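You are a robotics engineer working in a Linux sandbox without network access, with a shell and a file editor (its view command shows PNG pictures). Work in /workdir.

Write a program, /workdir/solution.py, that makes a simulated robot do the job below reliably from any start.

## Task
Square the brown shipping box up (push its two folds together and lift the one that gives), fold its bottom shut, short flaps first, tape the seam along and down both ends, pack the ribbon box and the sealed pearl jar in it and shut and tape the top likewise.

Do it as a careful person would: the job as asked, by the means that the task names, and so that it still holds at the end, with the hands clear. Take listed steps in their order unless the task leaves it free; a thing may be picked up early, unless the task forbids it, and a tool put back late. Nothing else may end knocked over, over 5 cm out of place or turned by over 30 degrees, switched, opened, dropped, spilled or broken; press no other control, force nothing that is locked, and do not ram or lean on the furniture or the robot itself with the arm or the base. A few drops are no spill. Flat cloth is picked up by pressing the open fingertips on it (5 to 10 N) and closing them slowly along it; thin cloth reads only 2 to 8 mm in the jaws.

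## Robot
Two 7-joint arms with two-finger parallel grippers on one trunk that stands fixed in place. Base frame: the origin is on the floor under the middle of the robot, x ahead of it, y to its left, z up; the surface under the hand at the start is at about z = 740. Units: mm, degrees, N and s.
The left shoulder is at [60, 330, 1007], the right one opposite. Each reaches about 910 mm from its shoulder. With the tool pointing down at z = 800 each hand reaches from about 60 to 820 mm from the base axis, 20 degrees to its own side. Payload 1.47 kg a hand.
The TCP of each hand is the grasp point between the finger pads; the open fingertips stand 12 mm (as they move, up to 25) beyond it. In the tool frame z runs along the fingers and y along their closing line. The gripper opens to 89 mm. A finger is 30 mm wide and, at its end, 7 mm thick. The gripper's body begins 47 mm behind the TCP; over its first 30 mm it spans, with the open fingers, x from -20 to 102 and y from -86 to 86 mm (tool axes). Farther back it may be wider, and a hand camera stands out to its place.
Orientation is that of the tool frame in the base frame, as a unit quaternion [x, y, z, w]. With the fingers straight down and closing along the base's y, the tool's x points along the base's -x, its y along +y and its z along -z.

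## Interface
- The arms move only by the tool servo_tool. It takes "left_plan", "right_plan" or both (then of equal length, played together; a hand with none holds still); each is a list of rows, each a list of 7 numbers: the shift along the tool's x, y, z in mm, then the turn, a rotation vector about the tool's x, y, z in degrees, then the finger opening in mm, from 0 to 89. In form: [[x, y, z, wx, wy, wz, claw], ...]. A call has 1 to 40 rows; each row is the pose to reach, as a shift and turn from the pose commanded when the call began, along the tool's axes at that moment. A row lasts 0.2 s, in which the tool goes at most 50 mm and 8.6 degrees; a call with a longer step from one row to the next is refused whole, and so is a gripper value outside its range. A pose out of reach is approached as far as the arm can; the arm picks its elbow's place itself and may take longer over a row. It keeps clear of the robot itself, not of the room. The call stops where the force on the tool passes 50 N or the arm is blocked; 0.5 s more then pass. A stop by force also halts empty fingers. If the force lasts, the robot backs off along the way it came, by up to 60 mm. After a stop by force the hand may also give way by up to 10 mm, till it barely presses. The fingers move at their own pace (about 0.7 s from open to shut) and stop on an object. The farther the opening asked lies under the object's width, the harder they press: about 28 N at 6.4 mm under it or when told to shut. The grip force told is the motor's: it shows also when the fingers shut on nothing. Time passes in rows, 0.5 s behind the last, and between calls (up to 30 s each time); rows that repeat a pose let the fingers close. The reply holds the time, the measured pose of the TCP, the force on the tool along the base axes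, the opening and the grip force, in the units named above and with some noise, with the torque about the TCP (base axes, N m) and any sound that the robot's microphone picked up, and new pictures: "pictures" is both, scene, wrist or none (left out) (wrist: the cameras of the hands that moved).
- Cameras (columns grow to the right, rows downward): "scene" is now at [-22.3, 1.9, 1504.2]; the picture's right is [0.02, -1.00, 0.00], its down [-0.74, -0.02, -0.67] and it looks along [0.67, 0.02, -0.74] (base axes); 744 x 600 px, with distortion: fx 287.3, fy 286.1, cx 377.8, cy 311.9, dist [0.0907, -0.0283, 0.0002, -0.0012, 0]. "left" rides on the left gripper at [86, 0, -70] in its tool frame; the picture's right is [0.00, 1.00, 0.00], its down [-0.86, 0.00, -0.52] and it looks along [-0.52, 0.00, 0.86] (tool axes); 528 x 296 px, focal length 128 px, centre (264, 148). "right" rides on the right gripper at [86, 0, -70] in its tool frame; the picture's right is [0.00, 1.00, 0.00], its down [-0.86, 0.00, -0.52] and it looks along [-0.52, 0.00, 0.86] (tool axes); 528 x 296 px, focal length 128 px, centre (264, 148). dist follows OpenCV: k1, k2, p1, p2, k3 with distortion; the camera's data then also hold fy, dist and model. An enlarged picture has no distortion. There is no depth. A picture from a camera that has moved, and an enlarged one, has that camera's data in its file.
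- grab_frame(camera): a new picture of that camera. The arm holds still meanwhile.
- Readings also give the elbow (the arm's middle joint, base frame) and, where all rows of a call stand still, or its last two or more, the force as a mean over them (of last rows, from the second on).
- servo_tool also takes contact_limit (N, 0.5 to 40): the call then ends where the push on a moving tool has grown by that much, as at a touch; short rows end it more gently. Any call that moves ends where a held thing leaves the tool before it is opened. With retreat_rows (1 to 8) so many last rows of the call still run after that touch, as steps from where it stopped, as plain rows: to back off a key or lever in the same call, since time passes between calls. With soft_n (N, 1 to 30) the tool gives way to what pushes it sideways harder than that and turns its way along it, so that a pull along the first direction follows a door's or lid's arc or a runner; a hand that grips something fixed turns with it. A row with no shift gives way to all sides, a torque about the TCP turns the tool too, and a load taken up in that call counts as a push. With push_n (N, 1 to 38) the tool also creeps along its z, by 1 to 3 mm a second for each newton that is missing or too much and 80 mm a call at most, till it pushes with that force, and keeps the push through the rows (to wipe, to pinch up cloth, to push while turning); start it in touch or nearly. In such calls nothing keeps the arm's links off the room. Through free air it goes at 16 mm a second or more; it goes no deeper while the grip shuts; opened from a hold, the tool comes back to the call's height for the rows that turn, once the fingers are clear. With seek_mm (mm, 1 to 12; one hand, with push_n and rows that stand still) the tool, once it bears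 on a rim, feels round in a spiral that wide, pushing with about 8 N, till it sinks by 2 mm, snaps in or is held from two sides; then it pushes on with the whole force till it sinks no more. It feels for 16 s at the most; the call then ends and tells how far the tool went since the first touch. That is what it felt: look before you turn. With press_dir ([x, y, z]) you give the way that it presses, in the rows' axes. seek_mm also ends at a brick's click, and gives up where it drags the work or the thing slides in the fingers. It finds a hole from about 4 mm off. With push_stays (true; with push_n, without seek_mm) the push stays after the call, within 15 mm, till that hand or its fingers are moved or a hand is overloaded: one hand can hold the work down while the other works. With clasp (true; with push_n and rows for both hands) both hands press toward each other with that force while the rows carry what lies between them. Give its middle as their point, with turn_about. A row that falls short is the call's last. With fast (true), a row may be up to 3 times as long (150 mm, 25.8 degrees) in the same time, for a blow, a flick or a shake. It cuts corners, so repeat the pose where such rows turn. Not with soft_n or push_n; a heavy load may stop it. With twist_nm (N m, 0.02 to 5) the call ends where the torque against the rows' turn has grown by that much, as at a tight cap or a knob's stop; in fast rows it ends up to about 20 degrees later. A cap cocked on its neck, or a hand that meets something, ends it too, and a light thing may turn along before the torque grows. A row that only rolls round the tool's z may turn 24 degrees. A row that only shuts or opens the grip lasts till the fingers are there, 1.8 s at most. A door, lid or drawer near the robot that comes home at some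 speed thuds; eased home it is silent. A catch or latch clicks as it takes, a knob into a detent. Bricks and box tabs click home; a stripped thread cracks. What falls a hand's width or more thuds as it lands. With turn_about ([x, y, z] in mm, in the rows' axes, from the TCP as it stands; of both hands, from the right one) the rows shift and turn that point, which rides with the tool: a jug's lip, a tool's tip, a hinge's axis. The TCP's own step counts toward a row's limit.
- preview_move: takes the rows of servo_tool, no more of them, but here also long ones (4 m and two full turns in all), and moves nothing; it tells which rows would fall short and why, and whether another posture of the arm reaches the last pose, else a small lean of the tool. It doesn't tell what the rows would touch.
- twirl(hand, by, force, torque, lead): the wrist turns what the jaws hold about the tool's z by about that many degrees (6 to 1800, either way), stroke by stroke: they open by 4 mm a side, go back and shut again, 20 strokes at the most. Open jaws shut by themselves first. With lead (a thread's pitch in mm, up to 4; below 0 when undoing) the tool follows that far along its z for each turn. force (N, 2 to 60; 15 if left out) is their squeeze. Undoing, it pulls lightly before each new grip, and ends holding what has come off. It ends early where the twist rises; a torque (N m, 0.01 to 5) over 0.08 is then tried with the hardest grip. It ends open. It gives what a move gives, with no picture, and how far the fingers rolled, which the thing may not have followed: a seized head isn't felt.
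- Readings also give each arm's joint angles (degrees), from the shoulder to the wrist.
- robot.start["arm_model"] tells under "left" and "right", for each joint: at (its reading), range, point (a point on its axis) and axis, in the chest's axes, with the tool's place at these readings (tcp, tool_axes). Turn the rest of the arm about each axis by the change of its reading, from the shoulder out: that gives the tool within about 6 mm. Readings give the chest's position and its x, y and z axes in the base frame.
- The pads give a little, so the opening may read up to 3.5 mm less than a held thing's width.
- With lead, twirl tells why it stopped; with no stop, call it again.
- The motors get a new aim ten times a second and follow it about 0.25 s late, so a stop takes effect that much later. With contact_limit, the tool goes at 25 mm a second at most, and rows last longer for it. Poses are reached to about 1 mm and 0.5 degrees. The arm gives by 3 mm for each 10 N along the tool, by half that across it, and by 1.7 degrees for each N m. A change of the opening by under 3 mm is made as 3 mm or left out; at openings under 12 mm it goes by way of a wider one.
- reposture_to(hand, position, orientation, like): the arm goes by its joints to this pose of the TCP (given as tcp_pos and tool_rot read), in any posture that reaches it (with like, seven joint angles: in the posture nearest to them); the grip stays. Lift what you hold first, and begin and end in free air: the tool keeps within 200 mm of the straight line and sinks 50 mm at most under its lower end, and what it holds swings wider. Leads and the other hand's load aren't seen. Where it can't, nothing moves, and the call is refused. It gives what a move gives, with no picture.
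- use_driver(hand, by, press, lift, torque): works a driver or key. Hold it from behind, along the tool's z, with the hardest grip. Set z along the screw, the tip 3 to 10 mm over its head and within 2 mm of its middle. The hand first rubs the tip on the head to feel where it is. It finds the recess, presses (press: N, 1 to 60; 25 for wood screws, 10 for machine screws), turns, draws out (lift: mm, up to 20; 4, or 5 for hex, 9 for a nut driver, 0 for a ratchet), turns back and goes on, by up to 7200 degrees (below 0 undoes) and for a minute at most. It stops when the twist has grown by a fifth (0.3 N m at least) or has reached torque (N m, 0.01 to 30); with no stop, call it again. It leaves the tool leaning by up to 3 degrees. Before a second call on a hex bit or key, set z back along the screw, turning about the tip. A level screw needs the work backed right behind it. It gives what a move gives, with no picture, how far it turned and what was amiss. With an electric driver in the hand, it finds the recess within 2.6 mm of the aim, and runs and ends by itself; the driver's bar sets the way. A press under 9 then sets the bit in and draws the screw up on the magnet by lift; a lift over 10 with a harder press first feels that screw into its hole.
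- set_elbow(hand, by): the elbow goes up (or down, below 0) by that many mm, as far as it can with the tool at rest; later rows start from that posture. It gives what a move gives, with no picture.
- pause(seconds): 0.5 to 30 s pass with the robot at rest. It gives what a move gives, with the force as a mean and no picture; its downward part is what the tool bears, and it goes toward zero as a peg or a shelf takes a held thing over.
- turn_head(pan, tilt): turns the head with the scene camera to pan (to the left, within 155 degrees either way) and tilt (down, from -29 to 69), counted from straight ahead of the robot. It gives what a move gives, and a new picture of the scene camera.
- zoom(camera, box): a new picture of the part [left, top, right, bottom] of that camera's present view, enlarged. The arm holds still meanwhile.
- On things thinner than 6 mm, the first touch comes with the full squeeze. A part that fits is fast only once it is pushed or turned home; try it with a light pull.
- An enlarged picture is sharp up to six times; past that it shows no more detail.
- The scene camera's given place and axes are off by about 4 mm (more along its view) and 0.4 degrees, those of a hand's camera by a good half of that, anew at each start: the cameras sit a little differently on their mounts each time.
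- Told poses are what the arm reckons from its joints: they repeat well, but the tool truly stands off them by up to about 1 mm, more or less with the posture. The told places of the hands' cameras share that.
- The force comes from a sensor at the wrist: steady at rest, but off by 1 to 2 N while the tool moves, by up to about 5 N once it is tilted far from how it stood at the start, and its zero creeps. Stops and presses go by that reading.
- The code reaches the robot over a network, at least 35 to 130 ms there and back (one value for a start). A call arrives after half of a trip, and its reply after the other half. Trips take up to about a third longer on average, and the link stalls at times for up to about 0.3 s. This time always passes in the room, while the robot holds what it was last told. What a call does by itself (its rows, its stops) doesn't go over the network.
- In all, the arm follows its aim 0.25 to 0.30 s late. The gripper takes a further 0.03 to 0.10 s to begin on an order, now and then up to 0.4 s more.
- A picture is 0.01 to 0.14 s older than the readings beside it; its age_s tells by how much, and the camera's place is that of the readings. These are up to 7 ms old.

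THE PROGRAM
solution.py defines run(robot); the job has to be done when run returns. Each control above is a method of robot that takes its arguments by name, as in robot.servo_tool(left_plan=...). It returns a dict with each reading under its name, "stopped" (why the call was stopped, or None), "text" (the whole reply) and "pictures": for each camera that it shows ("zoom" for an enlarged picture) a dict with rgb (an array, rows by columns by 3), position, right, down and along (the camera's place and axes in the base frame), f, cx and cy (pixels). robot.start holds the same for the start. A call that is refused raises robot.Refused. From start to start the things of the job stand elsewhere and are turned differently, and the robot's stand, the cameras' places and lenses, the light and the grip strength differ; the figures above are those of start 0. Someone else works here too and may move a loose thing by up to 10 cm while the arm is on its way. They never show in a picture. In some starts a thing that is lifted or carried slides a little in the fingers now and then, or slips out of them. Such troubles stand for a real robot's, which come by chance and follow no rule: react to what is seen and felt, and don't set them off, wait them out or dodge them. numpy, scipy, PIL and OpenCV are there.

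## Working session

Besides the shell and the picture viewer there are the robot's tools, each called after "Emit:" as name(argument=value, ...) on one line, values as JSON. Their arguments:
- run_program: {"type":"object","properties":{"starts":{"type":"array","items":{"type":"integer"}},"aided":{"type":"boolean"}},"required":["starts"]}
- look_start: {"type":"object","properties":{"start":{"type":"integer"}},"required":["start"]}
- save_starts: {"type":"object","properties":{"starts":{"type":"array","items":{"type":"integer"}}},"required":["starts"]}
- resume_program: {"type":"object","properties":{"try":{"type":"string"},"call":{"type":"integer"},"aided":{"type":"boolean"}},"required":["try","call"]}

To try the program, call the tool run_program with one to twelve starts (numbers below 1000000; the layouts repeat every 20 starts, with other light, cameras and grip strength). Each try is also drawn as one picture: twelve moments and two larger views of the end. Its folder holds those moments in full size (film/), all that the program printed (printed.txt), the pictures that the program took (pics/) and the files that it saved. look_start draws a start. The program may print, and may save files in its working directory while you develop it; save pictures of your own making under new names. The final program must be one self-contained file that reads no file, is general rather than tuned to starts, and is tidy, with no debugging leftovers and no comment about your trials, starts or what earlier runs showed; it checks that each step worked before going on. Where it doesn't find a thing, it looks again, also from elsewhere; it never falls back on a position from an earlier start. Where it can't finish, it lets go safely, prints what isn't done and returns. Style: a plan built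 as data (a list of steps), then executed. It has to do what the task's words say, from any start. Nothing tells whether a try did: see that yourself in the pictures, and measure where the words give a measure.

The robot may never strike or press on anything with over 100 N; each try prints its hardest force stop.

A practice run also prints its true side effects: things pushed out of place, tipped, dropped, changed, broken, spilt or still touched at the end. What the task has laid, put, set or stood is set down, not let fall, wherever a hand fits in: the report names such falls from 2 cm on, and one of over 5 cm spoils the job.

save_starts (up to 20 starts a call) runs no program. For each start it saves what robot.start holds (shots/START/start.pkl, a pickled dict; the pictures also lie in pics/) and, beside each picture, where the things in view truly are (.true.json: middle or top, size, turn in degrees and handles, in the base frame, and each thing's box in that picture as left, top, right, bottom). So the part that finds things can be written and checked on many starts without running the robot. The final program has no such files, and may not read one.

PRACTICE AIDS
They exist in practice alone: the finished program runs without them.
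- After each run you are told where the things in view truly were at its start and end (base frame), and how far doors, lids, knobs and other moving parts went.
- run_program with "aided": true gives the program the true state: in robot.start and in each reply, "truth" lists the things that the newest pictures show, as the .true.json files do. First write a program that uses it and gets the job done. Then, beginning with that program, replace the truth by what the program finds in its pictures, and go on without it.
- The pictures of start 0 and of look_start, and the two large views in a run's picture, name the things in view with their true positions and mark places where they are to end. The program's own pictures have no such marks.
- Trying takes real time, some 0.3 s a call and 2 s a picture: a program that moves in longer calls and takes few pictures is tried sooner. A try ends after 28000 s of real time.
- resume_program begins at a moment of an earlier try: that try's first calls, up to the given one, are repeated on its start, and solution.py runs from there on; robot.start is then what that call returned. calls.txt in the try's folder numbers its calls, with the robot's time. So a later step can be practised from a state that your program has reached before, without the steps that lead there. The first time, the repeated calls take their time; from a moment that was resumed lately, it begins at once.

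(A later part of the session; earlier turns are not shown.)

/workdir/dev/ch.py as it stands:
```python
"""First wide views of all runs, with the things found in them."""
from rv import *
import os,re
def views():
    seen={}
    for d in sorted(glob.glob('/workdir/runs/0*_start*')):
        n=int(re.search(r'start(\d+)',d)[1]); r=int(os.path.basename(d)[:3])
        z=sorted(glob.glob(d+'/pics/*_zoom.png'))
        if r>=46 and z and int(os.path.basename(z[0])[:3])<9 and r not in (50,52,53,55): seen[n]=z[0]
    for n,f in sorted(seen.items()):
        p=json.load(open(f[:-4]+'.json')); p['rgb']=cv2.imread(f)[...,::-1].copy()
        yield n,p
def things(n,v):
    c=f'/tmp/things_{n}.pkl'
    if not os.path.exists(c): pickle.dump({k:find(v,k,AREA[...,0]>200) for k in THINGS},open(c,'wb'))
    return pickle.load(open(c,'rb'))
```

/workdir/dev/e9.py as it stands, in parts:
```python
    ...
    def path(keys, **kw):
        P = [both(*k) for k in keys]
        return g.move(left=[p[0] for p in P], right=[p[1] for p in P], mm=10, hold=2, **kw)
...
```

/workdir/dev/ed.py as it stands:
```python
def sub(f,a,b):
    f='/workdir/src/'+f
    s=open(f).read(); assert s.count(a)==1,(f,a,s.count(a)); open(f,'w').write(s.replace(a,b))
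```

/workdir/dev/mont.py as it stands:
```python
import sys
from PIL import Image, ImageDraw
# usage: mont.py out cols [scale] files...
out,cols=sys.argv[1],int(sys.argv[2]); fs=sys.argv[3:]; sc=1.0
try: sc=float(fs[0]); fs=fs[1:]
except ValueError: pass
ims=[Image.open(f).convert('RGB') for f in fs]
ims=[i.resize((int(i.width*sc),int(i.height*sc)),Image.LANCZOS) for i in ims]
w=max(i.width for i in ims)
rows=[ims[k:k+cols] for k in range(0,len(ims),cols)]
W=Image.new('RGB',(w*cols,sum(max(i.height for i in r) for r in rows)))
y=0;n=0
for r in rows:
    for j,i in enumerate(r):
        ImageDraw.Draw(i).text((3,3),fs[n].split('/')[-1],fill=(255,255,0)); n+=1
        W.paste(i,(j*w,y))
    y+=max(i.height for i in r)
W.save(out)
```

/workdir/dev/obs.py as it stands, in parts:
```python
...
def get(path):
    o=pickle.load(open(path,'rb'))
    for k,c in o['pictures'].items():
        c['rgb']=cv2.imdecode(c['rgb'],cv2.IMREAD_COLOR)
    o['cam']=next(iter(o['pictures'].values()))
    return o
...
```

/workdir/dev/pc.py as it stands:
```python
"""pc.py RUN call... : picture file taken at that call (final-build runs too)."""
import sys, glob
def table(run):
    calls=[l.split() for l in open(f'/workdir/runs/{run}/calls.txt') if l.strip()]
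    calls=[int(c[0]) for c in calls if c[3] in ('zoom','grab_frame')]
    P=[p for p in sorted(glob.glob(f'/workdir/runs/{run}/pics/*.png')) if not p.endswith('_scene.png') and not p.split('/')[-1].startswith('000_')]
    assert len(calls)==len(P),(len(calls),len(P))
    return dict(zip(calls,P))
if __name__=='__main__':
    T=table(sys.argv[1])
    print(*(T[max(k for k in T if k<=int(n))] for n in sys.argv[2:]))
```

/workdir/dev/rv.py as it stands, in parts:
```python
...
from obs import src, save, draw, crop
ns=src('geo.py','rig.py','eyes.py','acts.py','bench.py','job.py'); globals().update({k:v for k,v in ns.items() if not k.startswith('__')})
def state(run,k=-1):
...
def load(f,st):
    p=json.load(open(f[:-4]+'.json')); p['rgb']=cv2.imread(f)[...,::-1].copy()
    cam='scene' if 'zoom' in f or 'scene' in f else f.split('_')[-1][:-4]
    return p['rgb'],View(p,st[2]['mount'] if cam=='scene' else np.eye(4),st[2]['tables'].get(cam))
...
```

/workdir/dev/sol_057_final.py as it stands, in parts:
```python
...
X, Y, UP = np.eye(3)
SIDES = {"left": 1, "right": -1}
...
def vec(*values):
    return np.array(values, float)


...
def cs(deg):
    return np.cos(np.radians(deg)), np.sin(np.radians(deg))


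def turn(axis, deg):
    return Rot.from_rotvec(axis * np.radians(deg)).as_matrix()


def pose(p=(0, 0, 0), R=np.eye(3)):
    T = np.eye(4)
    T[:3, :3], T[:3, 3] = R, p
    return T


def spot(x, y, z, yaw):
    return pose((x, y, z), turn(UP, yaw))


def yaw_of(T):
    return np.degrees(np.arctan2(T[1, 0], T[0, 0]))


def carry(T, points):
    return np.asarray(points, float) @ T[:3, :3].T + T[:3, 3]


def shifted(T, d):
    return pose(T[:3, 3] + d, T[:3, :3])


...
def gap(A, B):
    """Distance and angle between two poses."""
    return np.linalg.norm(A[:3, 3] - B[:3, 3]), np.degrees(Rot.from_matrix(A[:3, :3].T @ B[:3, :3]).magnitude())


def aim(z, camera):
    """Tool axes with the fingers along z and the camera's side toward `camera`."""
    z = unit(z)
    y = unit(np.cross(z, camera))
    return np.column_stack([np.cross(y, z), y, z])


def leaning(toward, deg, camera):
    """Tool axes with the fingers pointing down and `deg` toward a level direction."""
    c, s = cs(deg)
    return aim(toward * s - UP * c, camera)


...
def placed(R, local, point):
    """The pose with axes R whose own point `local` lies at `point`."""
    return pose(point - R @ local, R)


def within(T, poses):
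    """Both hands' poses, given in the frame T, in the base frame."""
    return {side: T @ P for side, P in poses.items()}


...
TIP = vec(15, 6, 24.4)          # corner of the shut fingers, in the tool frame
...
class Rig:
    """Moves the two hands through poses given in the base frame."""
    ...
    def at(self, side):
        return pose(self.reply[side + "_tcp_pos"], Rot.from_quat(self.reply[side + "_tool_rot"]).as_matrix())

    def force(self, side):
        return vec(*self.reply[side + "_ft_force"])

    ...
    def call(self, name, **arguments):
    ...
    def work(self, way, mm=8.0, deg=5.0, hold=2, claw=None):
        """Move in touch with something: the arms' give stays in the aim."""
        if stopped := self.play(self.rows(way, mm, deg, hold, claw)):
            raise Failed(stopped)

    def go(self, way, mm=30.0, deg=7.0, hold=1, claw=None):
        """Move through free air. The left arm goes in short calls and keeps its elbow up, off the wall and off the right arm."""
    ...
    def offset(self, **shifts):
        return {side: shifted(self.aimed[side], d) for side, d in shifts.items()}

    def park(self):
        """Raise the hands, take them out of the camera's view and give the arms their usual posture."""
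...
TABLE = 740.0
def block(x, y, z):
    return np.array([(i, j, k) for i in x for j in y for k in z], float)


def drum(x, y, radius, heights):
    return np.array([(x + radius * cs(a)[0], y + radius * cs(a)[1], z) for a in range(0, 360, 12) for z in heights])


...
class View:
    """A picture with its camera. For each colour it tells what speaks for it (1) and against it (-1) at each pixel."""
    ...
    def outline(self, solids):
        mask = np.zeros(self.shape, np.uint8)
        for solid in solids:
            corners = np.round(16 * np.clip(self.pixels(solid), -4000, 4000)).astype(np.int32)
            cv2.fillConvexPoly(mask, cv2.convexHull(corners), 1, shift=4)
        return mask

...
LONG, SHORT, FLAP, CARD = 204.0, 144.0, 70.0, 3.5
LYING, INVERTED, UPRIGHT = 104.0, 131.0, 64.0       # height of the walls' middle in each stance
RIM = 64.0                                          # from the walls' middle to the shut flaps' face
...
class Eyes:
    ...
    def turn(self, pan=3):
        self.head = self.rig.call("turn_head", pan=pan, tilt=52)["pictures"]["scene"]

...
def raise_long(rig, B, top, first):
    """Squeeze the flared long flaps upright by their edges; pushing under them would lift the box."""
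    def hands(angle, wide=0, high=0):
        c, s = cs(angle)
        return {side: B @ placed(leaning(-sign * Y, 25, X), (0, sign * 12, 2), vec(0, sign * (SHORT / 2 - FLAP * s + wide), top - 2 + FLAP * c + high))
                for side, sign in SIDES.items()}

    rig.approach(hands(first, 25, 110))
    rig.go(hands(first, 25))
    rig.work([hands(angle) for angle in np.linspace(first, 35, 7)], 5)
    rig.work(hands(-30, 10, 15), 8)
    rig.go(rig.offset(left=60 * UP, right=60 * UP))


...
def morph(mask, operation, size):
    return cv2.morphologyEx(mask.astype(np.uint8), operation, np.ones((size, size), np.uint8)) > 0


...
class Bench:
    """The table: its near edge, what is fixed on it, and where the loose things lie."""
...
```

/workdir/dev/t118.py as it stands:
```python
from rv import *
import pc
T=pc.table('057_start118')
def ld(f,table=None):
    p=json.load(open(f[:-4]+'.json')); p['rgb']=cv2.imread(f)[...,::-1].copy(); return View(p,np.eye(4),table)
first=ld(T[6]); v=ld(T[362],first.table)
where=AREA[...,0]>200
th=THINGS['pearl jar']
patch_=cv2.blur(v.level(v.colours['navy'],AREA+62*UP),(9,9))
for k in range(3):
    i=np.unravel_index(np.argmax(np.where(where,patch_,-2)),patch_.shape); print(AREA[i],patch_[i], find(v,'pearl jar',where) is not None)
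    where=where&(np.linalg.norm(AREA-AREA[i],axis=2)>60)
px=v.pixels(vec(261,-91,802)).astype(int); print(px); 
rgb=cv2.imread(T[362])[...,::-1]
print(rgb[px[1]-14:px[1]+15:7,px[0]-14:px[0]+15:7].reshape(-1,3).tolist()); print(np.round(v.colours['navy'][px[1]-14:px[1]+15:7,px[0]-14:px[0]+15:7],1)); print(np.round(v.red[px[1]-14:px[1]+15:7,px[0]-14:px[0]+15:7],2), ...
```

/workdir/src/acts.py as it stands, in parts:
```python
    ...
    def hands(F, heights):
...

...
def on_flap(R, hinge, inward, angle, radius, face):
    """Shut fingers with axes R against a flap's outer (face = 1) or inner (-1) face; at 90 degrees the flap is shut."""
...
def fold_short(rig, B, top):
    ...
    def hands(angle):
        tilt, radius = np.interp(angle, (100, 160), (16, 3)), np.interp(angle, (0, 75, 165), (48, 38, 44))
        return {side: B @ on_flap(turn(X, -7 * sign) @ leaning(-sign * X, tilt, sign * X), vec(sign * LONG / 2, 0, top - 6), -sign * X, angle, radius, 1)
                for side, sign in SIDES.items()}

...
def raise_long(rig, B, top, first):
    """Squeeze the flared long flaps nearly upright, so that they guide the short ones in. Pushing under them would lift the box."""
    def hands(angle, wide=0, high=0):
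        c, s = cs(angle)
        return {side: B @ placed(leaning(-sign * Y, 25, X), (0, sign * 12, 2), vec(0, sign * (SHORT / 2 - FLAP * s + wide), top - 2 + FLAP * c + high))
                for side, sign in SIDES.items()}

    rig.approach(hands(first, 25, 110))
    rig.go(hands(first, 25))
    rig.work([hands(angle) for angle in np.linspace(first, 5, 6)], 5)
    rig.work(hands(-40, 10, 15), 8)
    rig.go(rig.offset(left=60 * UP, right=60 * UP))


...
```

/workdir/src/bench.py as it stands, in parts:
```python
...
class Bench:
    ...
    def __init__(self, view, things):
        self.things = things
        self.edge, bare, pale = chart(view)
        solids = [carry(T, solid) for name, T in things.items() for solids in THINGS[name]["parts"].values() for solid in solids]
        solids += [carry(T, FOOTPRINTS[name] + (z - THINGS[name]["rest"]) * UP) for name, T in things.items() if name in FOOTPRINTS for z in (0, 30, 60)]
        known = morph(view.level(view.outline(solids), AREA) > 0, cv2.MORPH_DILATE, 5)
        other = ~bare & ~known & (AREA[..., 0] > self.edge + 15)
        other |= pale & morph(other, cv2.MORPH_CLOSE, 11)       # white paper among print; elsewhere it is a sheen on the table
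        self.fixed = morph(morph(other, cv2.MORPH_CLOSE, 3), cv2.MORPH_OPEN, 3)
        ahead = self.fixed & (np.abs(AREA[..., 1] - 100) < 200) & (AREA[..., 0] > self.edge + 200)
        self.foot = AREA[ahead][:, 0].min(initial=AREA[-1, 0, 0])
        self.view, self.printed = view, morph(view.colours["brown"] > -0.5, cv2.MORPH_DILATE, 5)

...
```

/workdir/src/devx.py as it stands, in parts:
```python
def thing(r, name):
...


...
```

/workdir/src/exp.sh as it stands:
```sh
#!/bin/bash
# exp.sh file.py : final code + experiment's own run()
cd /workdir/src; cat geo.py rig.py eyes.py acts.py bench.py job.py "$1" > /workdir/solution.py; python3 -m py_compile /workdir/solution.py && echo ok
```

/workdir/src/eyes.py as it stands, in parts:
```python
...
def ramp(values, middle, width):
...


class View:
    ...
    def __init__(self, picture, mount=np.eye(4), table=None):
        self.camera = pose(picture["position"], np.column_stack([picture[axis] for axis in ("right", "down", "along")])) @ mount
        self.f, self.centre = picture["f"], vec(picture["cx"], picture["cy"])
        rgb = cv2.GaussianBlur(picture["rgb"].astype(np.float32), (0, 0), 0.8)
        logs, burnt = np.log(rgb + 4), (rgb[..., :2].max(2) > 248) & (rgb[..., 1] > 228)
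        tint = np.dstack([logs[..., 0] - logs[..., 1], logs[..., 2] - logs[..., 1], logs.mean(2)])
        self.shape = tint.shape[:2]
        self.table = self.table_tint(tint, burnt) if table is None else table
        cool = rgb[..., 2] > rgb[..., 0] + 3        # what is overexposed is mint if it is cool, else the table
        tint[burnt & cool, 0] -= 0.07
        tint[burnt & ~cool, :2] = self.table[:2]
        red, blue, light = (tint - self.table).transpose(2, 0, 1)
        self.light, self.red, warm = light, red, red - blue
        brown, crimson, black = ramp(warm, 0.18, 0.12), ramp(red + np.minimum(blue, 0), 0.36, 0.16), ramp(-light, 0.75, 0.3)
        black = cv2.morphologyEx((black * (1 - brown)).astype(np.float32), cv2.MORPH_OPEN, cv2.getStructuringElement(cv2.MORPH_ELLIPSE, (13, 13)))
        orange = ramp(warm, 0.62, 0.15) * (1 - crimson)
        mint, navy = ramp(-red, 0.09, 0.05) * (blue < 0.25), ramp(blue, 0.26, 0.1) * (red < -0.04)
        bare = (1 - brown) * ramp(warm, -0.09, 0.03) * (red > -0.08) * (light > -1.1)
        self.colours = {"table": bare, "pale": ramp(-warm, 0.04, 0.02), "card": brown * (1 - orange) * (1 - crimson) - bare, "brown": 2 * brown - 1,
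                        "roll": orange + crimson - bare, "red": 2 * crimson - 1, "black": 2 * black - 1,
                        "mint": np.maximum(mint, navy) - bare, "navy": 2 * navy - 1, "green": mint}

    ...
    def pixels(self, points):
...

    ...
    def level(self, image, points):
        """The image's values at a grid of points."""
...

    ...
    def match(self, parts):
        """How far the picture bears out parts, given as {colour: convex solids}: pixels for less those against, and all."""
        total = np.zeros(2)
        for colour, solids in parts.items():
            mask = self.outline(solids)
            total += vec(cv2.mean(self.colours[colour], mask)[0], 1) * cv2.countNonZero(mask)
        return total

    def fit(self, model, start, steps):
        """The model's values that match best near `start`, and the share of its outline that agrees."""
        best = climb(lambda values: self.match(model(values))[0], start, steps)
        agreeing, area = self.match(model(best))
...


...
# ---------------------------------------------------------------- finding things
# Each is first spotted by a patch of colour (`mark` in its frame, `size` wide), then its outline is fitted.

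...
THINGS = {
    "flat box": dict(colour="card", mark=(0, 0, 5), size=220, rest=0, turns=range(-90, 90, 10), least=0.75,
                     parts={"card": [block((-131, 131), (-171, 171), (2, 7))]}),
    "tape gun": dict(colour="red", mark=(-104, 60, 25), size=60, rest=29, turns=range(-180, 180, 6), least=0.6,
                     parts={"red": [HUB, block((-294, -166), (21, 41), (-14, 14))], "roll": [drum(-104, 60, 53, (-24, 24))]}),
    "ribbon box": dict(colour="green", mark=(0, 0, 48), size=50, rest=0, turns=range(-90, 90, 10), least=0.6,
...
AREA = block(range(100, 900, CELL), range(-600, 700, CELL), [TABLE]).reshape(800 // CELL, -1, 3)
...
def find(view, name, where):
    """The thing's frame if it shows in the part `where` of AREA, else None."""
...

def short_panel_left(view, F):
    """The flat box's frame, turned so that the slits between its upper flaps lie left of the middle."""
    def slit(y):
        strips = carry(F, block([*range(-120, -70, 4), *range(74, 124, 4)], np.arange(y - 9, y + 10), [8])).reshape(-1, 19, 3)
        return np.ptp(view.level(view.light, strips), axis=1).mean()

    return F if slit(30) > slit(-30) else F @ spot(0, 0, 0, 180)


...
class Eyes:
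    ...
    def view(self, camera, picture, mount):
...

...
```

```bash
cd /workdir && python3 - <<'E'
import sys; sys.path.insert(0,'dev')
from ed import sub
sub('acts.py','''    """Squeeze the flared long flaps nearly upright, so that they guide the short ones in. Pushing under them would lift the box."""''','''    """Squeeze the flared long flaps upright by their edges; pushing under them would lift the box."""''')
sub('acts.py','np.linspace(first, 5, 6)], 5)\n    rig.work(hands(-40, 10, 15), 8)','np.linspace(first, 35, 7)], 5)\n    rig.work(hands(-30, 10, 15), 8)')
E
cat > dev/t5.py <<'E'
from rv import *
top=128
def local(angle,tab):
    tilt, radius = np.interp(angle, *tab[0]), np.interp(angle, *tab[1])
    return on_flap(turn(X, -7) @ leaning(-X, tilt, X), vec(LONG / 2, 0, top - 6), -X, angle, radius, 1)
old=(((100, 160), (16, 3)),((0, 75, 165), (48, 38, 44)))
new=(((110, 165), (16, 3)),((55, 90, 120, 165), (48, 58, 56, 44)))
for tab in (old,new):
    for a in (-20,0,30,55,75,90,105,120,135,150,160,171):
        T=local(a,tab); c,s=cs(a); along=-X*s+UP*c; n=UP*s+X*c
        C=carry(T,[TIP*(i,j,1) for i in(-1,1) for j in(-1,1)])-vec(102,0,top-6)
        k=np.argmin(C@n)
        bb=carry(T,block((-57,-33),(-20,20),(-85,-125)))
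        print(a,'tcp',np.round(T[:3,3]),'contact r %.0f'%(C[k]@along),'blackbox x %.0f'%bb[:,0].min(),'tip low %.0f in %.0f'%(C[:,2].min()+top-6,102+C[:,0].min()))
    print()
E
dev/py dev/t5.py; for f in runs/05[14]_start*/log.txt runs/04[89]_start*/log.txt; do awk -v f=$f '/== .* long flaps/{on=1;k=0;next} /== /{on=0} on&&/  box /{k++; s=$0; sub(/.*true/,"",s); sub(/\[[^]]*\]/,"",s); e=$0; sub(/\) true.*/,"",e); sub(/.*\[/,"",e); split(e,q,","); if(k==1) printf "%d/%d ", q[1],q[2]}' $f; done
```

```text
-20 tcp [141.   2. 186.] contact r 49 blackbox x 110 tip low 157 in 120
0 tcp [125.   2. 189.] contact r 47 blackbox x 94 tip low 161 in 104
30 tcp [103.   2. 180.] contact r 43 blackbox x 72 tip low 152 in 82
55 tcp [ 91.   2. 166.] contact r 40 blackbox x 60 tip low 138 in 70
75 tcp [ 87.   2. 154.] contact r 8 blackbox x 56 tip low 126 in 66
90 tcp [ 84.   2. 152.] contact r 10 blackbox x 53 tip low 124 in 63
105 tcp [ 80.   2. 148.] contact r 14 blackbox x 46 tip low 120 in 59
120 tcp [ 75.   3. 142.] contact r 19 blackbox x 36 tip low 114 in 55
135 tcp [ 72.   3. 133.] contact r 25 blackbox x 28 tip low 106 in 54
150 tcp [ 72.   3. 122.] contact r 31 blackbox x 23 tip low 96 in 55
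160 tcp [ 74.   3. 115.] contact r 36 blackbox x 22 tip low 89 in 58
171 tcp [ 80.   3. 107.] contact r 42 blackbox x 28 tip low 81 in 64

-20 tcp [141.   2. 186.] contact r 49 blackbox x 110 tip low 157 in 120
0 tcp [125.   2. 189.] contact r 47 blackbox x 94 tip low 161 in 104
30 tcp [101.   2. 184.] contact r 47 blackbox x 70 tip low 156 in 80
55 tcp [ 85.   2. 171.] contact r 48 blackbox x 54 tip low 143 in 64
75 tcp [ 72.   2. 158.] contact r 24 blackbox x 41 tip low 130 in 51
90 tcp [ 65.   2. 152.] contact r 29 blackbox x 34 tip low 124 in 44
105 tcp [ 63.   2. 144.] contact r 31 blackbox x 32 tip low 116 in 42
120 tcp [ 62.   2. 134.] contact r 35 blackbox x 27 tip low 106 in 42
135 tcp [ 65.   3. 125.] contact r 35 blackbox x 24 tip low 98 in 46
150 tcp [ 70.   3. 118.] contact r 37 blackbox x 23 tip low 91 in 52
160 tcp [ 74.   3. 113.] contact r 38 blackbox x 24 tip low 87 in 57
171 tcp [ 80.   3. 107.] contact r 42 blackbox x 28 tip low 81 in 64

88/103 90/109 91/97 91/102 92/118 90/131 90/103 88/124 90/126 90/117 90/127 76/100 91/94 90/115 90/112 91/90 90/103 90/96 80/94 96/111 90/117 90/117 90/91 90/105 89/104 90/110 89/112 90/117 90/90 90/127 90/121 90/109 71/90 100/99 90/107 90/113 90/103 91/108 69/95 90/92 88/114 90/95 82/93 90/99 91/91 90/99 90/120 90/129 90/109 90/124 90/105 92/99 92/102 90/119 90/104 92/100 90/101 94/114 90/101 90/109 90/112 76/108 93/96 90/98 90/106 82/91 90/98 90/116 90/110 90/103 90/113 90/118 90/99 89/115 90/109 
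```

```bash
cd /workdir && python3 - <<'E'
import sys; sys.path.insert(0,'dev')
from ed import sub
sub('acts.py','np.interp(angle, (100, 160), (16, 3)), np.interp(angle, (0, 75, 165), (48, 38, 44))','np.interp(angle, (110, 165), (16, 3)), np.interp(angle, (55, 90, 120, 165), (48, 58, 56, 44))')
E
cat > src/x4.py <<'E'


def run(robot):
    rig = Rig(robot); rig.claw = dict.fromkeys(SIDES, 0)
    top = UPRIGHT + RIM
    def local(angle):
        tilt, radius = np.interp(angle, (110, 165), (16, 3)), np.interp(angle, (55, 90, 120, 165), (48, 58, 56, 44))
        return {side: on_flap(turn(X, -7 * sign) @ leaning(-sign * X, tilt, sign * X), vec(sign * LONG / 2, 0, top - 6), -sign * X, angle, radius, 1)
                for side, sign in SIDES.items()}
    def truth():
        r = rig.call("grab_frame", camera="scene")
        print({t["name"][19:]: t["now"] for t in r["truth"] if "now" in t and "box" in t["name"]})
    Bs = [shifted(rig.at(s), -70 * UP) @ np.linalg.inv(local(-20)[s]) for s in SIDES]
    B = spot(*(Bs[0][:2, 3] + Bs[1][:2, 3]) / 2, TABLE, yaw_of(Bs[0]))
    between = {"right": pose((400, B[1, 3] - 220, 1110), aim(-UP, Y))}
    hands = lambda a: within(B, local(a))
    rig.go(hands(-20), 15)
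    rig.work([hands(a) for a in np.linspace(-20, 60, 9)])
    for a in (70, 80, 90, 100, 110, 120, 130, 140, 150, 160, 171):
        rig.work(hands(a), hold=2)
        print(a, *(f"{s[0]} F{np.round(rig.force(s),1).tolist()} {gap(rig.at(s), rig.aimed[s])[0]:.1f}" for s in SIDES))
        if max(np.linalg.norm(rig.force(s)) for s in SIDES) > 25: break
    rig.work([hands(x) for x in np.linspace(a, 55, 9)], 9)
    rig.go([rig.offset(left=110 * UP, right=110 * UP), between]); rig.park(); truth()
E
src/exp.sh x4.py
```

```text
ok
```

Emit:
resume_program(try="057_start136", call=350, aided=true)

```text
start 136: the program ran to its end; ended at 677 s after 21 calls; force stops 0; side effects: none; picture: runs/060_start136/film.png
truly, at the start (base frame, mm): brown shipping box middle [357.0, 210.0, 742.0], turned -62.0 degrees; ribbon box middle [496.0, -120.0, 764.0], turned 36.0 degrees; brown shipping box inside top [309.0, 185.0, 813.0], turned -62.0 degrees; sealed pearl jar middle [639.0, -178.0, 771.0], turned -32.0 degrees; brown shipping box left top flap middle [425.0, 280.0, 748.0], turned to 0.0 degrees (shut 90.0, open 0.0); swift spindle middle [415.0, -467.0, 790.0], turned 90.0 degrees; brown shipping box front top flap middle [442.0, 255.0, 742.0], turned to 0.0 degrees (shut 90.0, open 0.0); yarn peg middle [395.0, -415.0, 789.0], turned 90.0 degrees; yarn peg middle [445.0, -415.0, 789.0], turned 90.0 degrees; red tape gun middle [568.0, 469.0, 769.0], turned -9.0 degrees; bearing ring middle [475.0, -467.0, 768.0], turned 90.0 degrees; yarn peg middle [495.0, -415.0, 789.0], turned 90.0 degrees; upper foot middle [450.0, -565.0, 753.0], turned -2.0 degrees; brown shipping box left wall middle [343.0, 237.0, 748.0], turned to 2.0 degrees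 (shut 90.0, open 0.0); yarn peg middle [545.0, -415.0, 789.0], turned 90.0 degrees; bearing ring middle [535.0, -467.0, 768.0], turned 90.0 degrees
truly, at the end (base frame, mm): brown shipping box middle [371.0, 199.0, 802.0], turned -12.0 degrees; ribbon box middle [395.0, 111.0, 771.0], turned 78.0 degrees; sealed pearl jar middle [344.0, 126.0, 777.0], turned 67.0 degrees; brown shipping box front top flap middle [378.0, 228.0, 881.0], turned to -59.2 degrees (shut 90.0, open 0.0); yarn peg middle [395.0, -415.0, 789.0], turned 90.0 degrees; yarn peg middle [445.0, -415.0, 789.0], turned 90.0 degrees; yarn peg middle [495.0, -415.0, 789.0], turned 90.0 degrees; swift spindle middle [415.0, -467.0, 790.0], turned 90.0 degrees; brown shipping box left top flap middle [295.0, 143.0, 859.0], turned to 89.7 degrees (shut 90.0, open 0.0); yarn peg middle [545.0, -415.0, 789.0], turned 90.0 degrees; brown shipping box right top flap middle [424.0, 112.0, 858.0], turned to 92.6 degrees (shut 90.0, open 0.0); bearing ring middle [475.0, -467.0, 768.0], turned 90.0 degrees; peg block middle [470.0, -443.0, 752.0], turned -90.0 degrees; bearing ring middle [535.0, -467.0, 768.0], turned 90.0 degrees; red tape gun middle [569.0, 466.0, 769.0], turned -10.0 degrees; brown shipping box left wall middle [260.0, 149.0, 802.0], turned to 87.2 degrees (shut 90.0, open 0.0)
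truly, parts that move: brown shipping box left top flap turns from 90 (shut) to 0 (open) degrees: 0 at the start, 0 to 164 on the way, 89.7 at the end; brown shipping box front top flap turns from 90 (shut) to 0 (open) degrees: 0 at the start, -59.2 to 0 on the way, -59.2 at the end; brown shipping box left wall turns from 90 (shut) to 0 (open) degrees: 2 at the start, 2 to 87.2 on the way, 87.2 at the end; brown shipping box right top flap turns from 90 (shut) to 0 (open) degrees: 1.2 at the start, 1.2 to 169.3 on the way, 92.6 at the end; brown shipping box right wall turns from 90 (shut) to 0 (open) degrees: 87.2 at the start, 87.2 to 87.2 on the way, 87.2 at the end; brown shipping box back top flap turns from 90 (shut) to 0 (open) degrees: -56.6 at the start, -56.6 to -56.6 on the way, -56.6 at the end; brown shipping box back wall turns from 90 (shut) to 0 (open) degrees: 92.8 at the start, 92.8 to 92.8 on the way, 92.8 at the end; brown shipping box right bottom flap turns from 90 (shut) to 0 (open) degrees: 90 at the start, 90 to 90 on the way, 90 at the end
70 l F[3.3, -1.4, 2.1] 2.9 r F[-3.5, 1.4, 2.6] 3.0
80 l F[2.9, -0.1, 1.9] 1.8 r F[-2.8, 0.8, 2.4] 2.2
90 l F[4.5, -0.1, 3.3] 4.3 r F[-4.1, 0.7, 4.1] 3.9
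100 l F[3.2, -0.5, 5.6] 5.1 r F[-4.0, 0.1, 6.0] 4.4
110 l F[2.9, -0.3, 5.7] 4.9 r F[-2.6, 0.1, 5.8] 4.8
120 l F[1.0, 0.4, 4.6] 3.1 r F[-1.1, 0.5, 5.5] 4.8
130 l F[-0.3, 0.5, 4.1] 2.4 r F[0.0, 0.2, 5.3] 5.5
140 l F[-0.8, 1.0, 4.4] 2.1 r F[1.5, 0.8, 4.7] 5.3
150 l F[-1.4, 0.8, 3.7] 1.6 r F[2.2, 0.5, 4.2] 5.7
160 l F[-2.2, 1.5, 2.5] 0.9 r F[2.8, 0.1, 3.7] 5.2
171 l F[-2.4, 1.1, 2.1] 0.6 r F[3.4, 0.8, 2.6] 4.3
{'front top flap': -59.2, 'left top flap': 89.7, 'right top flap': 92.6, 'left wall': 87.2}
```

```bash
cd /workdir; grep -H "held thing left\|slipped\|slid" runs/04[89]*/printed.txt runs/05[1-6]*/printed.txt | cut -c6-110; cat > dev/t6.py <<'E'
import ch,pc
from rv import *
rows=[]
def stats(n,p,J,table=None):
    v=View(p,np.eye(4),table)
    rgb=cv2.GaussianBlur(p['rgb'].astype(np.float32),(0,0),0.8); L=np.log(rgb+4)
    blue=L[...,2]-L[...,1]-v.table[1]
    lid=v.outline([carry(J,drum(0,0,20,[62]))])>0
    tab=v.outline([block((340,570),(-330,520),[TABLE])])>0
    near=v.outline([carry(J,drum(0,0,45,[0,62]))])>0
    other=blue[tab&~near&(v.colours['green']<0.3)&(v.light>-1.1)]
    rows.append((np.median(blue[lid]),n,np.percentile(blue[lid],10),np.median(v.red[lid]),np.median(v.light[lid]),np.percentile(other,99),v.table[1],J[0,3],J[1,3]))
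    return v
for n,p in ch.views():
    v=View(p); T=ch.things(n,v)
    if T['pearl jar'] is not None: stats(n,p,T['pearl jar'])
    else: print('none',n)
rows.sort()
for r in rows[:8]+rows[-3:]: print(np.round(r,2).tolist())
print(len(rows), np.round(np.percentile([r[5] for r in rows],[50,90,100]),2), np.round(np.percentile([r[3] for r in rows],[0,50,100]),2),np.round(np.percentile([r[4] for r in rows],[0,50,100]),2))
E
dev/py dev/t6.py
```

```text
049_start25/printed.txt:pack the ribbon box: stopped in row 11 (right hand): the held thing left the tool
049_start31/printed.txt:pack the pearl jar: stopped in row 4 (right hand): the held thing left the tool; 
051_start24/printed.txt:pack the pearl jar: stopped in row 5 (right hand): the held thing left the tool; 
051_start29/printed.txt:tape the bottom: stopped in row 7 (left hand): the held thing left the tool; the 
051_start41/printed.txt:tape the top: stopped in row 5 (left hand): the held thing left the tool; the com
053_start41/printed.txt:tape the top: stopped in row 5 (left hand): the held thing left the tool; the com
053_start41/printed.txt:tape the top: stopped in row 20 (left hand): the held thing left the tool; the co
054_start28/printed.txt:pack the pearl jar: stopped in row 8 (right hand): the held thing left the tool; 
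054_start56/printed.txt:tape the bottom: stopped in row 7 (left hand): the held thing left the tool; the 
056_start102/printed.txt:square the box up: stopped in row 5 (right hand): the held thing left the tool; 
056_start108/printed.txt:tape the top: the gun has slid in the fingers
[0.3, 118.0, 0.29, -0.09, -0.63, 0.03, -0.19, 269.6, -86.3]
[0.3, 18.0, 0.29, -0.1, -0.58, 0.04, -0.16, 263.1, -91.82]
[0.31, 58.0, 0.29, -0.09, -0.67, 0.03, -0.19, 257.53, -94.06]
[0.32, 38.0, 0.3, -0.1, -0.68, 0.02, -0.18, 264.05, -92.44]
[0.35, 57.0, 0.34, -0.11, -0.72, 0.03, -0.15, 273.49, -240.99]
[0.35, 37.0, 0.34, -0.12, -0.72, 0.02, -0.15, 277.6, -243.32]
[0.35, 17.0, 0.34, -0.11, -0.72, 0.03, -0.13, 276.39, -252.52]
[0.35, 117.0, 0.34, -0.11, -0.73, 0.02, -0.16, 271.35, -247.52]
[0.49, 136.0, 0.48, -0.19, -1.02, 0.03, -0.17, 624.25, -168.52]
[0.49, 116.0, 0.48, -0.17, -0.77, 0.16, -0.21, 639.09, -174.02]
[0.5, 56.0, 0.48, -0.19, -1.02, 0.01, -0.18, 648.26, -181.55]
70 [0.02 0.04 0.16] [-0.2  -0.15 -0.09] [-1.02 -0.87 -0.57]
```

```bash
cd /workdir && python3 - <<'E'
import sys; sys.path.insert(0,'dev')
from ed import sub
sub('eyes.py','ramp(blue, 0.26, 0.1) * (red < -0.04)','ramp(blue, 0.22, 0.1) * (red < -0.05) * (light < -0.2)')
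E
cat > dev/t7.py <<'E'
import ch,pc
from rv import *
def ld(f,table=None):
    p=json.load(open(f[:-4]+'.json')); p['rgb']=cv2.imread(f)[...,::-1].copy(); return p['rgb'],View(p,np.eye(4),table)
T=pc.table('057_start115'); rgb0,v0=ld(T[min(T)]); rgb,v=ld(T[233],v0.table)
things={k:find(v0,k,AREA[...,0]>200) for k in THINGS}; b=Bench(v0,things)
top=np.dstack([v.level(rgb[...,c],AREA) for c in range(3)]).astype(np.uint8)
top[b.fixed&~morph(b.fixed,cv2.MORPH_ERODE,3)]=(0,0,255)
top=cv2.resize(top[::-1,::-1],None,fx=3,fy=3,interpolation=cv2.INTER_NEAREST)
cv2.imwrite('/workdir/pics/t7a.png',top[...,::-1]); cv2.imwrite('/workdir/pics/t7b.png',rgb[...,::-1])
G=find(v,'tape gun',AREA[...,0]>200); print(G[:3,3],yaw_of(G),things['tape gun'][:3,3],yaw_of(things['tape gun']))
print([(x,AREA[(x-100)//5][b.fixed[(x-100)//5]&(AREA[0,:,1]>300)][:,1].min(initial=999)) for x in range(250,700,50)])
d=[]
for n,p in ch.views():
    v=View(p); o=ch.things(n,v)
    for k in ('pearl jar','ribbon box'):
        J=find(v,k,AREA[...,0]>200); d.append((-1 if J is None else round(gap(J,o[k])[0],1),n,k))
print(sorted(d)[:2],sorted(d)[-5:])
E
dev/py dev/t7.py; dev/py dev/t118.py | head -1; python3 dev/mont.py pics/m1.png 2 0.8 pics/t7b.png pics/t7a.png
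```

```text
[274.32496278 574.85389064 769.        ] -148.53039822487384 [536.38650029 280.86388291 769.        ] -3.801653002934366
[(250, np.float64(540.0)), (300, np.float64(565.0)), (350, np.float64(590.0)), (400, np.float64(610.0)), (450, np.float64(630.0)), (500, np.float64(630.0)), (550, np.float64(630.0)), (600, np.float64(630.0)), (650, np.float64(630.0))]
[265. -85. 740.] 0.71125823 TrueTraceback (most recent call last):
  File "/workdir/dev/t7.py", line 17, in <module>
    J=find(v,k,AREA[...,0]>200); d.append((-1 if J is None else round(gap(J,o[k])[0],1),n,k))
                                                                      ~~~^^^^^^^^
  File "geo.py", line 68, in gap
TypeError: 'NoneType' object is not subscriptable
```

View /workdir/pics/m1.png

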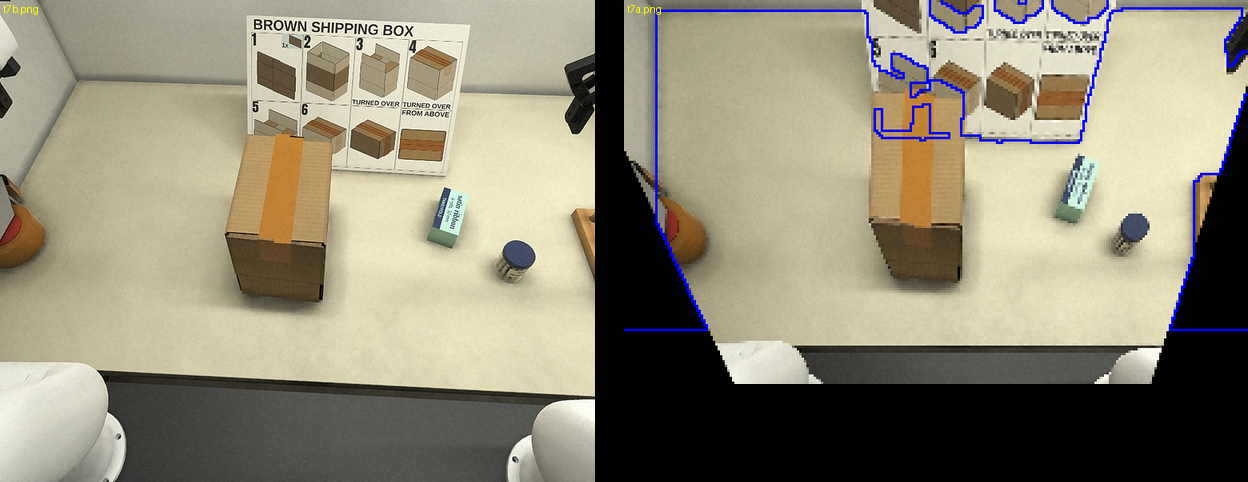

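```bash
cd /workdir
python3 - <<'E'
import sys; sys.path.insert(0,'dev')
from ed import sub
sub('eyes.py','''"roll": orange + crimson - bare, "red": 2 * crimson - 1, "black": 2 * black - 1,''','''"roll": orange + crimson - bare, "red": 2 * crimson - 1, "steel": -orange - crimson, "black": 2 * black - 1,''')
sub('eyes.py','''        """How far the picture bears out parts, given as {colour: convex solids}: pixels for less those against, and all."""
        total = np.zeros(2)
        for colour, solids in parts.items():
            mask = self.outline(solids)
''','''        """How far the picture bears out parts, given as {colour: convex solids}: pixels for less those against, and all.

        Steel hides the other parts.
        """
        total = np.zeros(2)
        for colour, solids in parts.items():
            mask = self.outline(solids)
            if "steel" in parts and colour != "steel":
                mask = cv2.subtract(mask, self.outline(parts["steel"]))
''')
s=open('src/eyes.py').read()
a=s.index('# Each is first spotted'); b=s.index('def short_panel_left')
s=s[:a]+'''# Each is first spotted by a patch of colour (`mark` in its frame, `size` wide, at `height`), then its outline is fitted.

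ROLL_MIDDLE = vec(-104, 60, 0)
HUB, ROLL = drum(*ROLL_MIDDLE[:2], 35.5, [25]), drum(*ROLL_MIDDLE[:2], 53, (-24, 24))
BAR, PLATE = block((-294, -166), (21, 41), (-14, 14)), block((-170, 12), (-3, 55), [-27])
HUB_SIDE, PLATE_SIDE = {"red": [HUB, BAR], "roll": [ROLL]}, {"red": [HUB - 50 * UP, BAR], "roll": [ROLL], "steel": [PLATE]}
THINGS = {
    "flat box": dict(colour="card", mark=(0, 0, 5), size=220, height=5, turns=range(-90, 90, 10), least=0.75,
                     parts={"card": [block((-131, 131), (-171, 171), (2, 7))]}),
    "tape gun": dict(colour="red", mark=(-104, 60, 25), size=60, height=54, turns=range(-180, 180, 6), least=0.6, parts=HUB_SIDE),
    "ribbon box": dict(colour="green", mark=(0, 0, 48), size=50, height=48, turns=range(-90, 90, 10), least=0.6,
                       parts={"mint": [block((-50, 50), (-24, 24), (0, 48))]}),
    "pearl jar": dict(colour="navy", mark=(0, 0, 62), size=40, height=62, turns=[0], least=0.4,
                      parts={"navy": [drum(0, 0, 25, (56, 62))]}),
}
ON_ROLL, FLIPPED = turn(Y, -21.3) @ turn(X, -90), turn(X, 180)
FALLEN_GUN = [dict(colour="roll", mark=ROLL_MIDDLE, size=60, height=height, turns=range(-180, 180, 8), least=0.55, parts=parts, axes=axes)
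              for axes, height, parts in ((np.eye(3), 29, HUB_SIDE), (ON_ROLL, 53, HUB_SIDE), (ON_ROLL, 53, PLATE_SIDE), (FLIPPED, 27, PLATE_SIDE))]
CELL = 5
AREA = block(range(100, 900, CELL), range(-600, 700, CELL), [TABLE]).reshape(800 // CELL, -1, 3)


def parts_at(parts, T):
    return {colour: [carry(T, solid) for solid in solids] for colour, solids in parts.items()}


def candidates(view, thing, where):
    """The thing's frames that fit well in the part `where` of AREA, each after the number of pixels that speak for it."""
    cells = thing["size"] // CELL | 1
    patch = cv2.blur(view.level(view.colours[thing["colour"]], AREA + thing["height"] * UP), (cells, cells))
    x, y, _ = AREA[np.unravel_index(np.argmax(np.where(where, patch, -2)), patch.shape)]
    rest = placed(thing.get("axes", np.eye(3)), thing["mark"], thing["height"] * UP)

    def frame(values):
        return spot(*values[:2], TABLE, values[2]) @ rest

    def model(values):
        return parts_at(thing["parts"], frame(values))

    def score(values):
        return view.match(model(values))[0]

    starts = sorted(block(x + vec(-20, 0, 20), y + vec(-20, 0, 20), thing["turns"]), key=score)[-2:]
    fits = [view.fit(model, start, (8, 8, 5)) for start in starts]
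    return [(score(values), frame(values)) for values, share in fits if share >= thing["least"]]


def find(view, name, where):
    """The thing's frame, or None."""
    found = [fit for thing in (FALLEN_GUN if name == "fallen gun" else [THINGS[name]]) for fit in candidates(view, thing, where)]
    _, T = max(found, key=lambda fit: fit[0], default=(0, None))
    return short_panel_left(view, T) if found and name == "flat box" else T


'''+s[b:]
open('src/eyes.py','w').write(s)
sub('bench.py','''FOOTPRINTS[name] + (z - THINGS[name]["rest"]) * UP)''','''FOOTPRINTS[name] + (TABLE + z - T[2, 3]) * UP)''')
E
cat > dev/t8.py <<'E'
import pc,time
from rv import *
def ld(f,table=None):
    p=json.load(open(f[:-4]+'.json')); p['rgb']=cv2.imread(f)[...,::-1].copy(); return p['rgb'],View(p,np.eye(4),table)
def show(rgb,v,G,out,half=130,sc=2.5):
    big=cv2.resize(rgb,None,fx=sc,fy=sc,interpolation=cv2.INTER_CUBIC)
    for s,c in ((ROLL,(0,255,0)),(BAR,(0,255,255)),(PLATE,(0,0,255))):
        cv2.polylines(big,[cv2.convexHull(((v.pixels(carry(G,s))+.5)*sc).astype(np.int32))],True,c,1)
    m=(v.pixels(carry(G,(-142,45,0)))*sc).astype(int); h=int(half*sc); m=np.clip(m,h,np.array(big.shape[1::-1])-h)
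    cv2.imwrite(out,big[m[1]-h:m[1]+h,m[0]-h:m[0]+h,::-1])
if __name__=='__main__':
  for k,(run,n,half,sc) in enumerate((('057_start114',466,135,2),('057_start114',467,90,3),('057_start115',233,135,2))):
    T=pc.table(run); cam=T[n].split('_')[-1]
    tab=ld(T[min(T)])[1].table if 'zoom' in cam else None
    rgb,v=ld(T[n],tab); where=(AREA[...,0]>200)&(AREA[...,1]>250)&(AREA[...,0]<600)
    t=time.time(); print([[round(c[0]) for c in candidates(v,th,where)] for th in FALLEN_GUN],time.time()-t)
    G=find(v,'fallen gun',where); print(np.round(carry(G,(-142,50.5,0))),round(yaw_of(G)),round(G[2,2],1))
    show(rgb,v,G,f'/workdir/pics/t8_{k}.png',half,sc)
E
dev/py dev/t8.py; python3 dev/mont.py pics/m1.png 3 0.9 pics/t8_0.png pics/t8_1.png pics/t8_2.png
```

```text
[[], [], [], []] 1.2652273178100586Traceback (most recent call last):
  File "/workdir/dev/t8.py", line 17, in <module>
    G=find(v,'fallen gun',where); print(np.round(carry(G,(-142,50.5,0))),round(yaw_of(G)),round(G[2,2],1))
                                                 ~~~~~^^^^^^^^^^^^^^^^^
  File "geo.py", line 54, in carry
TypeError: 'NoneType' object is not subscriptable
Traceback (most recent call last):
  File "/workdir/dev/mont.py", line 7, in <module>
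    ims=[Image.open(f).convert('RGB') for f in fs]
         ~~~~~~~~~~^^^
FileNotFoundError: [Errno 2] No such file or directory: 'pics/t8_0.png'
```

View /workdir/pics/m1.png

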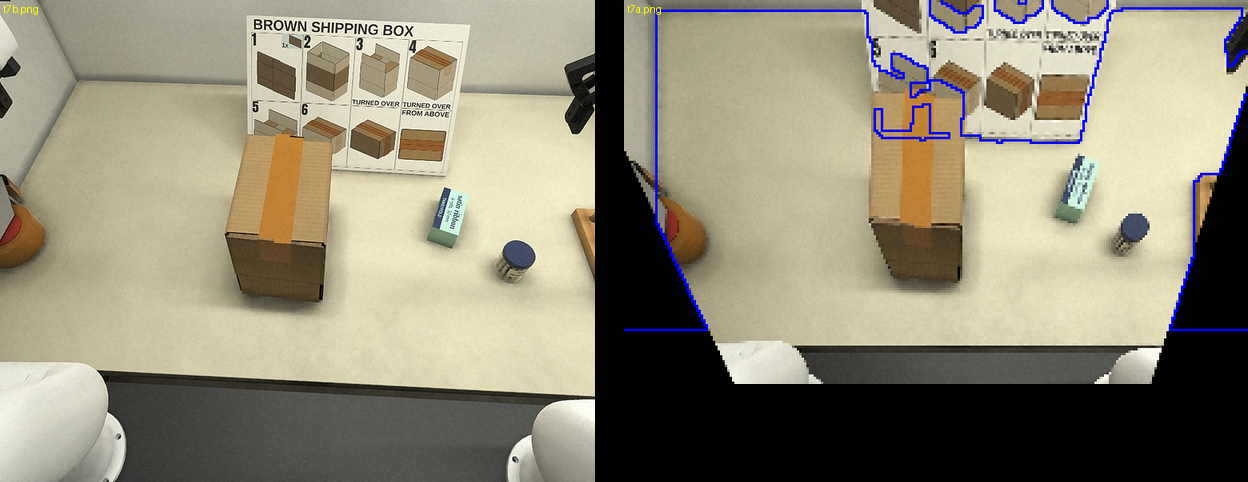

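```bash
cd /workdir && python3 - <<'E'
s=open('dev/t8.py').read()
s=s.replace("if __name__=='__main__':\n","if __name__=='__main__':\n  for th in FALLEN_GUN: th['least']=-1\n")
s=s.replace("[[round(c[0]) for c in candidates(v,th,where)] for th in FALLEN_GUN]","[[(round(c[0]),round(c[0]/v.match(parts_at(th['parts'],c[1]))[1],2).item()) for c in candidates(v,th,where)] for th in FALLEN_GUN]")
open('dev/t8.py','w').write(s)
E
dev/py dev/t8.py; python3 dev/mont.py pics/m1.png 3 0.9 pics/t8_0.png pics/t8_1.png pics/t8_2.png
```

```text
[[(447, 0.05), (436, 0.05)], [(2690, 0.32), (2696, 0.32)], [(4131, 0.46), (4137, 0.46)], [(1197, 0.11), (1196, 0.11)]] 1.3252058029174805
[348. 313. 788.] -9 0.0
[[(71, 0.04), (81, 0.04)], [(704, 0.54), (702, 0.53)], [(656, 0.35), (659, 0.35)], [(120, 0.05), (106, 0.04)]] 0.6433496475219727
[353. 316. 788.] -9 0.0
[[(2639, 0.62), (2639, 0.62)], [(2629, 0.59), (2617, 0.6)], [(1523, 0.68), (1534, 0.65)], [(2840, 0.52), (2851, 0.51)]] 1.332542896270752
[362. 598. 767.] -17 -1.0
```

View /workdir/pics/m1.png

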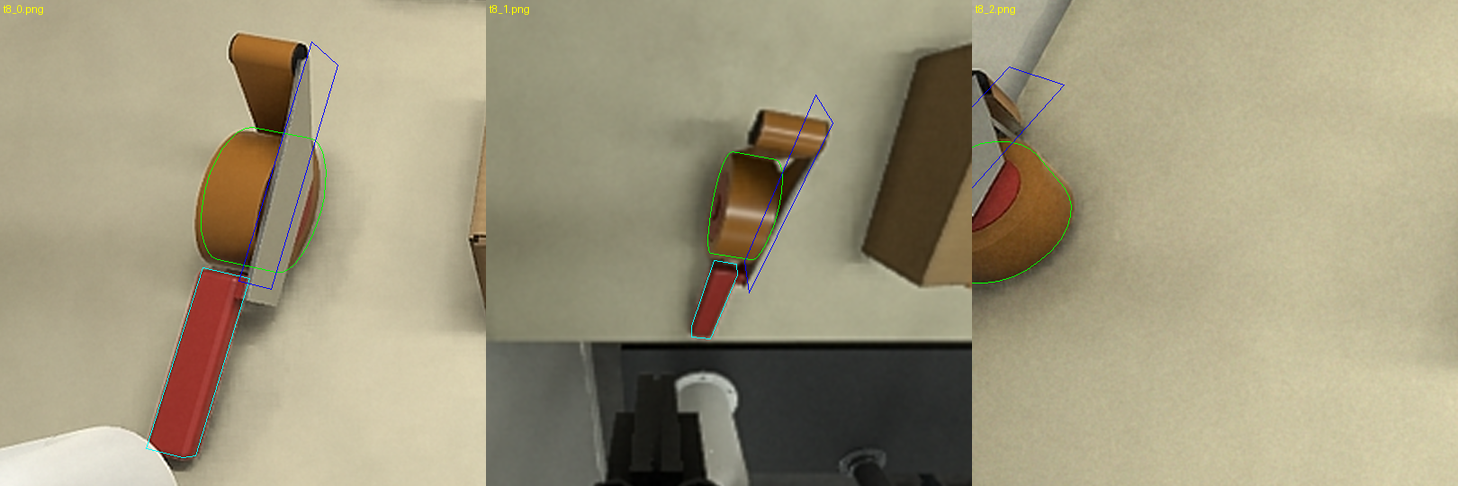

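```bash
cd /workdir && cat > dev/t9.py <<'E'
from t8 import *
for k,(run,n,G) in enumerate((('057_start114',466,placed(turn(UP,-9)@ON_ROLL,vec(-142,50.5,0),vec(348,316,789))),('057_start115',233,placed(turn(UP,-17)@FLIPPED,vec(-142,50.5,0),vec(362,598,767))))):
    T=pc.table(run); rgb,v=ld(T[n])
    P=carry(G,block(np.arange(-220,30,.5),np.arange(-40,130,.5),[-29])).reshape(500,340,3)
    im=np.dstack([v.level(rgb[...,c],P) for c in range(3)]).astype(np.uint8).transpose(1,0,2).copy()
    for x in range(-200,30,50): cv2.line(im,(2*(x+220),0),(2*(x+220),340),(0,0,255),1); cv2.putText(im,str(x),(2*(x+220)+2,335),0,.4,(0,0,255))
    for y in range(0,130,50): cv2.line(im,(0,2*(y+40)),(500,2*(y+40)),(0,0,255),1); cv2.putText(im,str(y),(2,2*(y+40)-2),0,.4,(0,0,255))
    cv2.imwrite(f'/workdir/pics/t9_{k}.png',im[...,::-1])
E
dev/py dev/t9.py; python3 dev/mont.py pics/m1.png 2 1.0 pics/t9_0.png pics/t9_1.png
```

```text
(no output)
```

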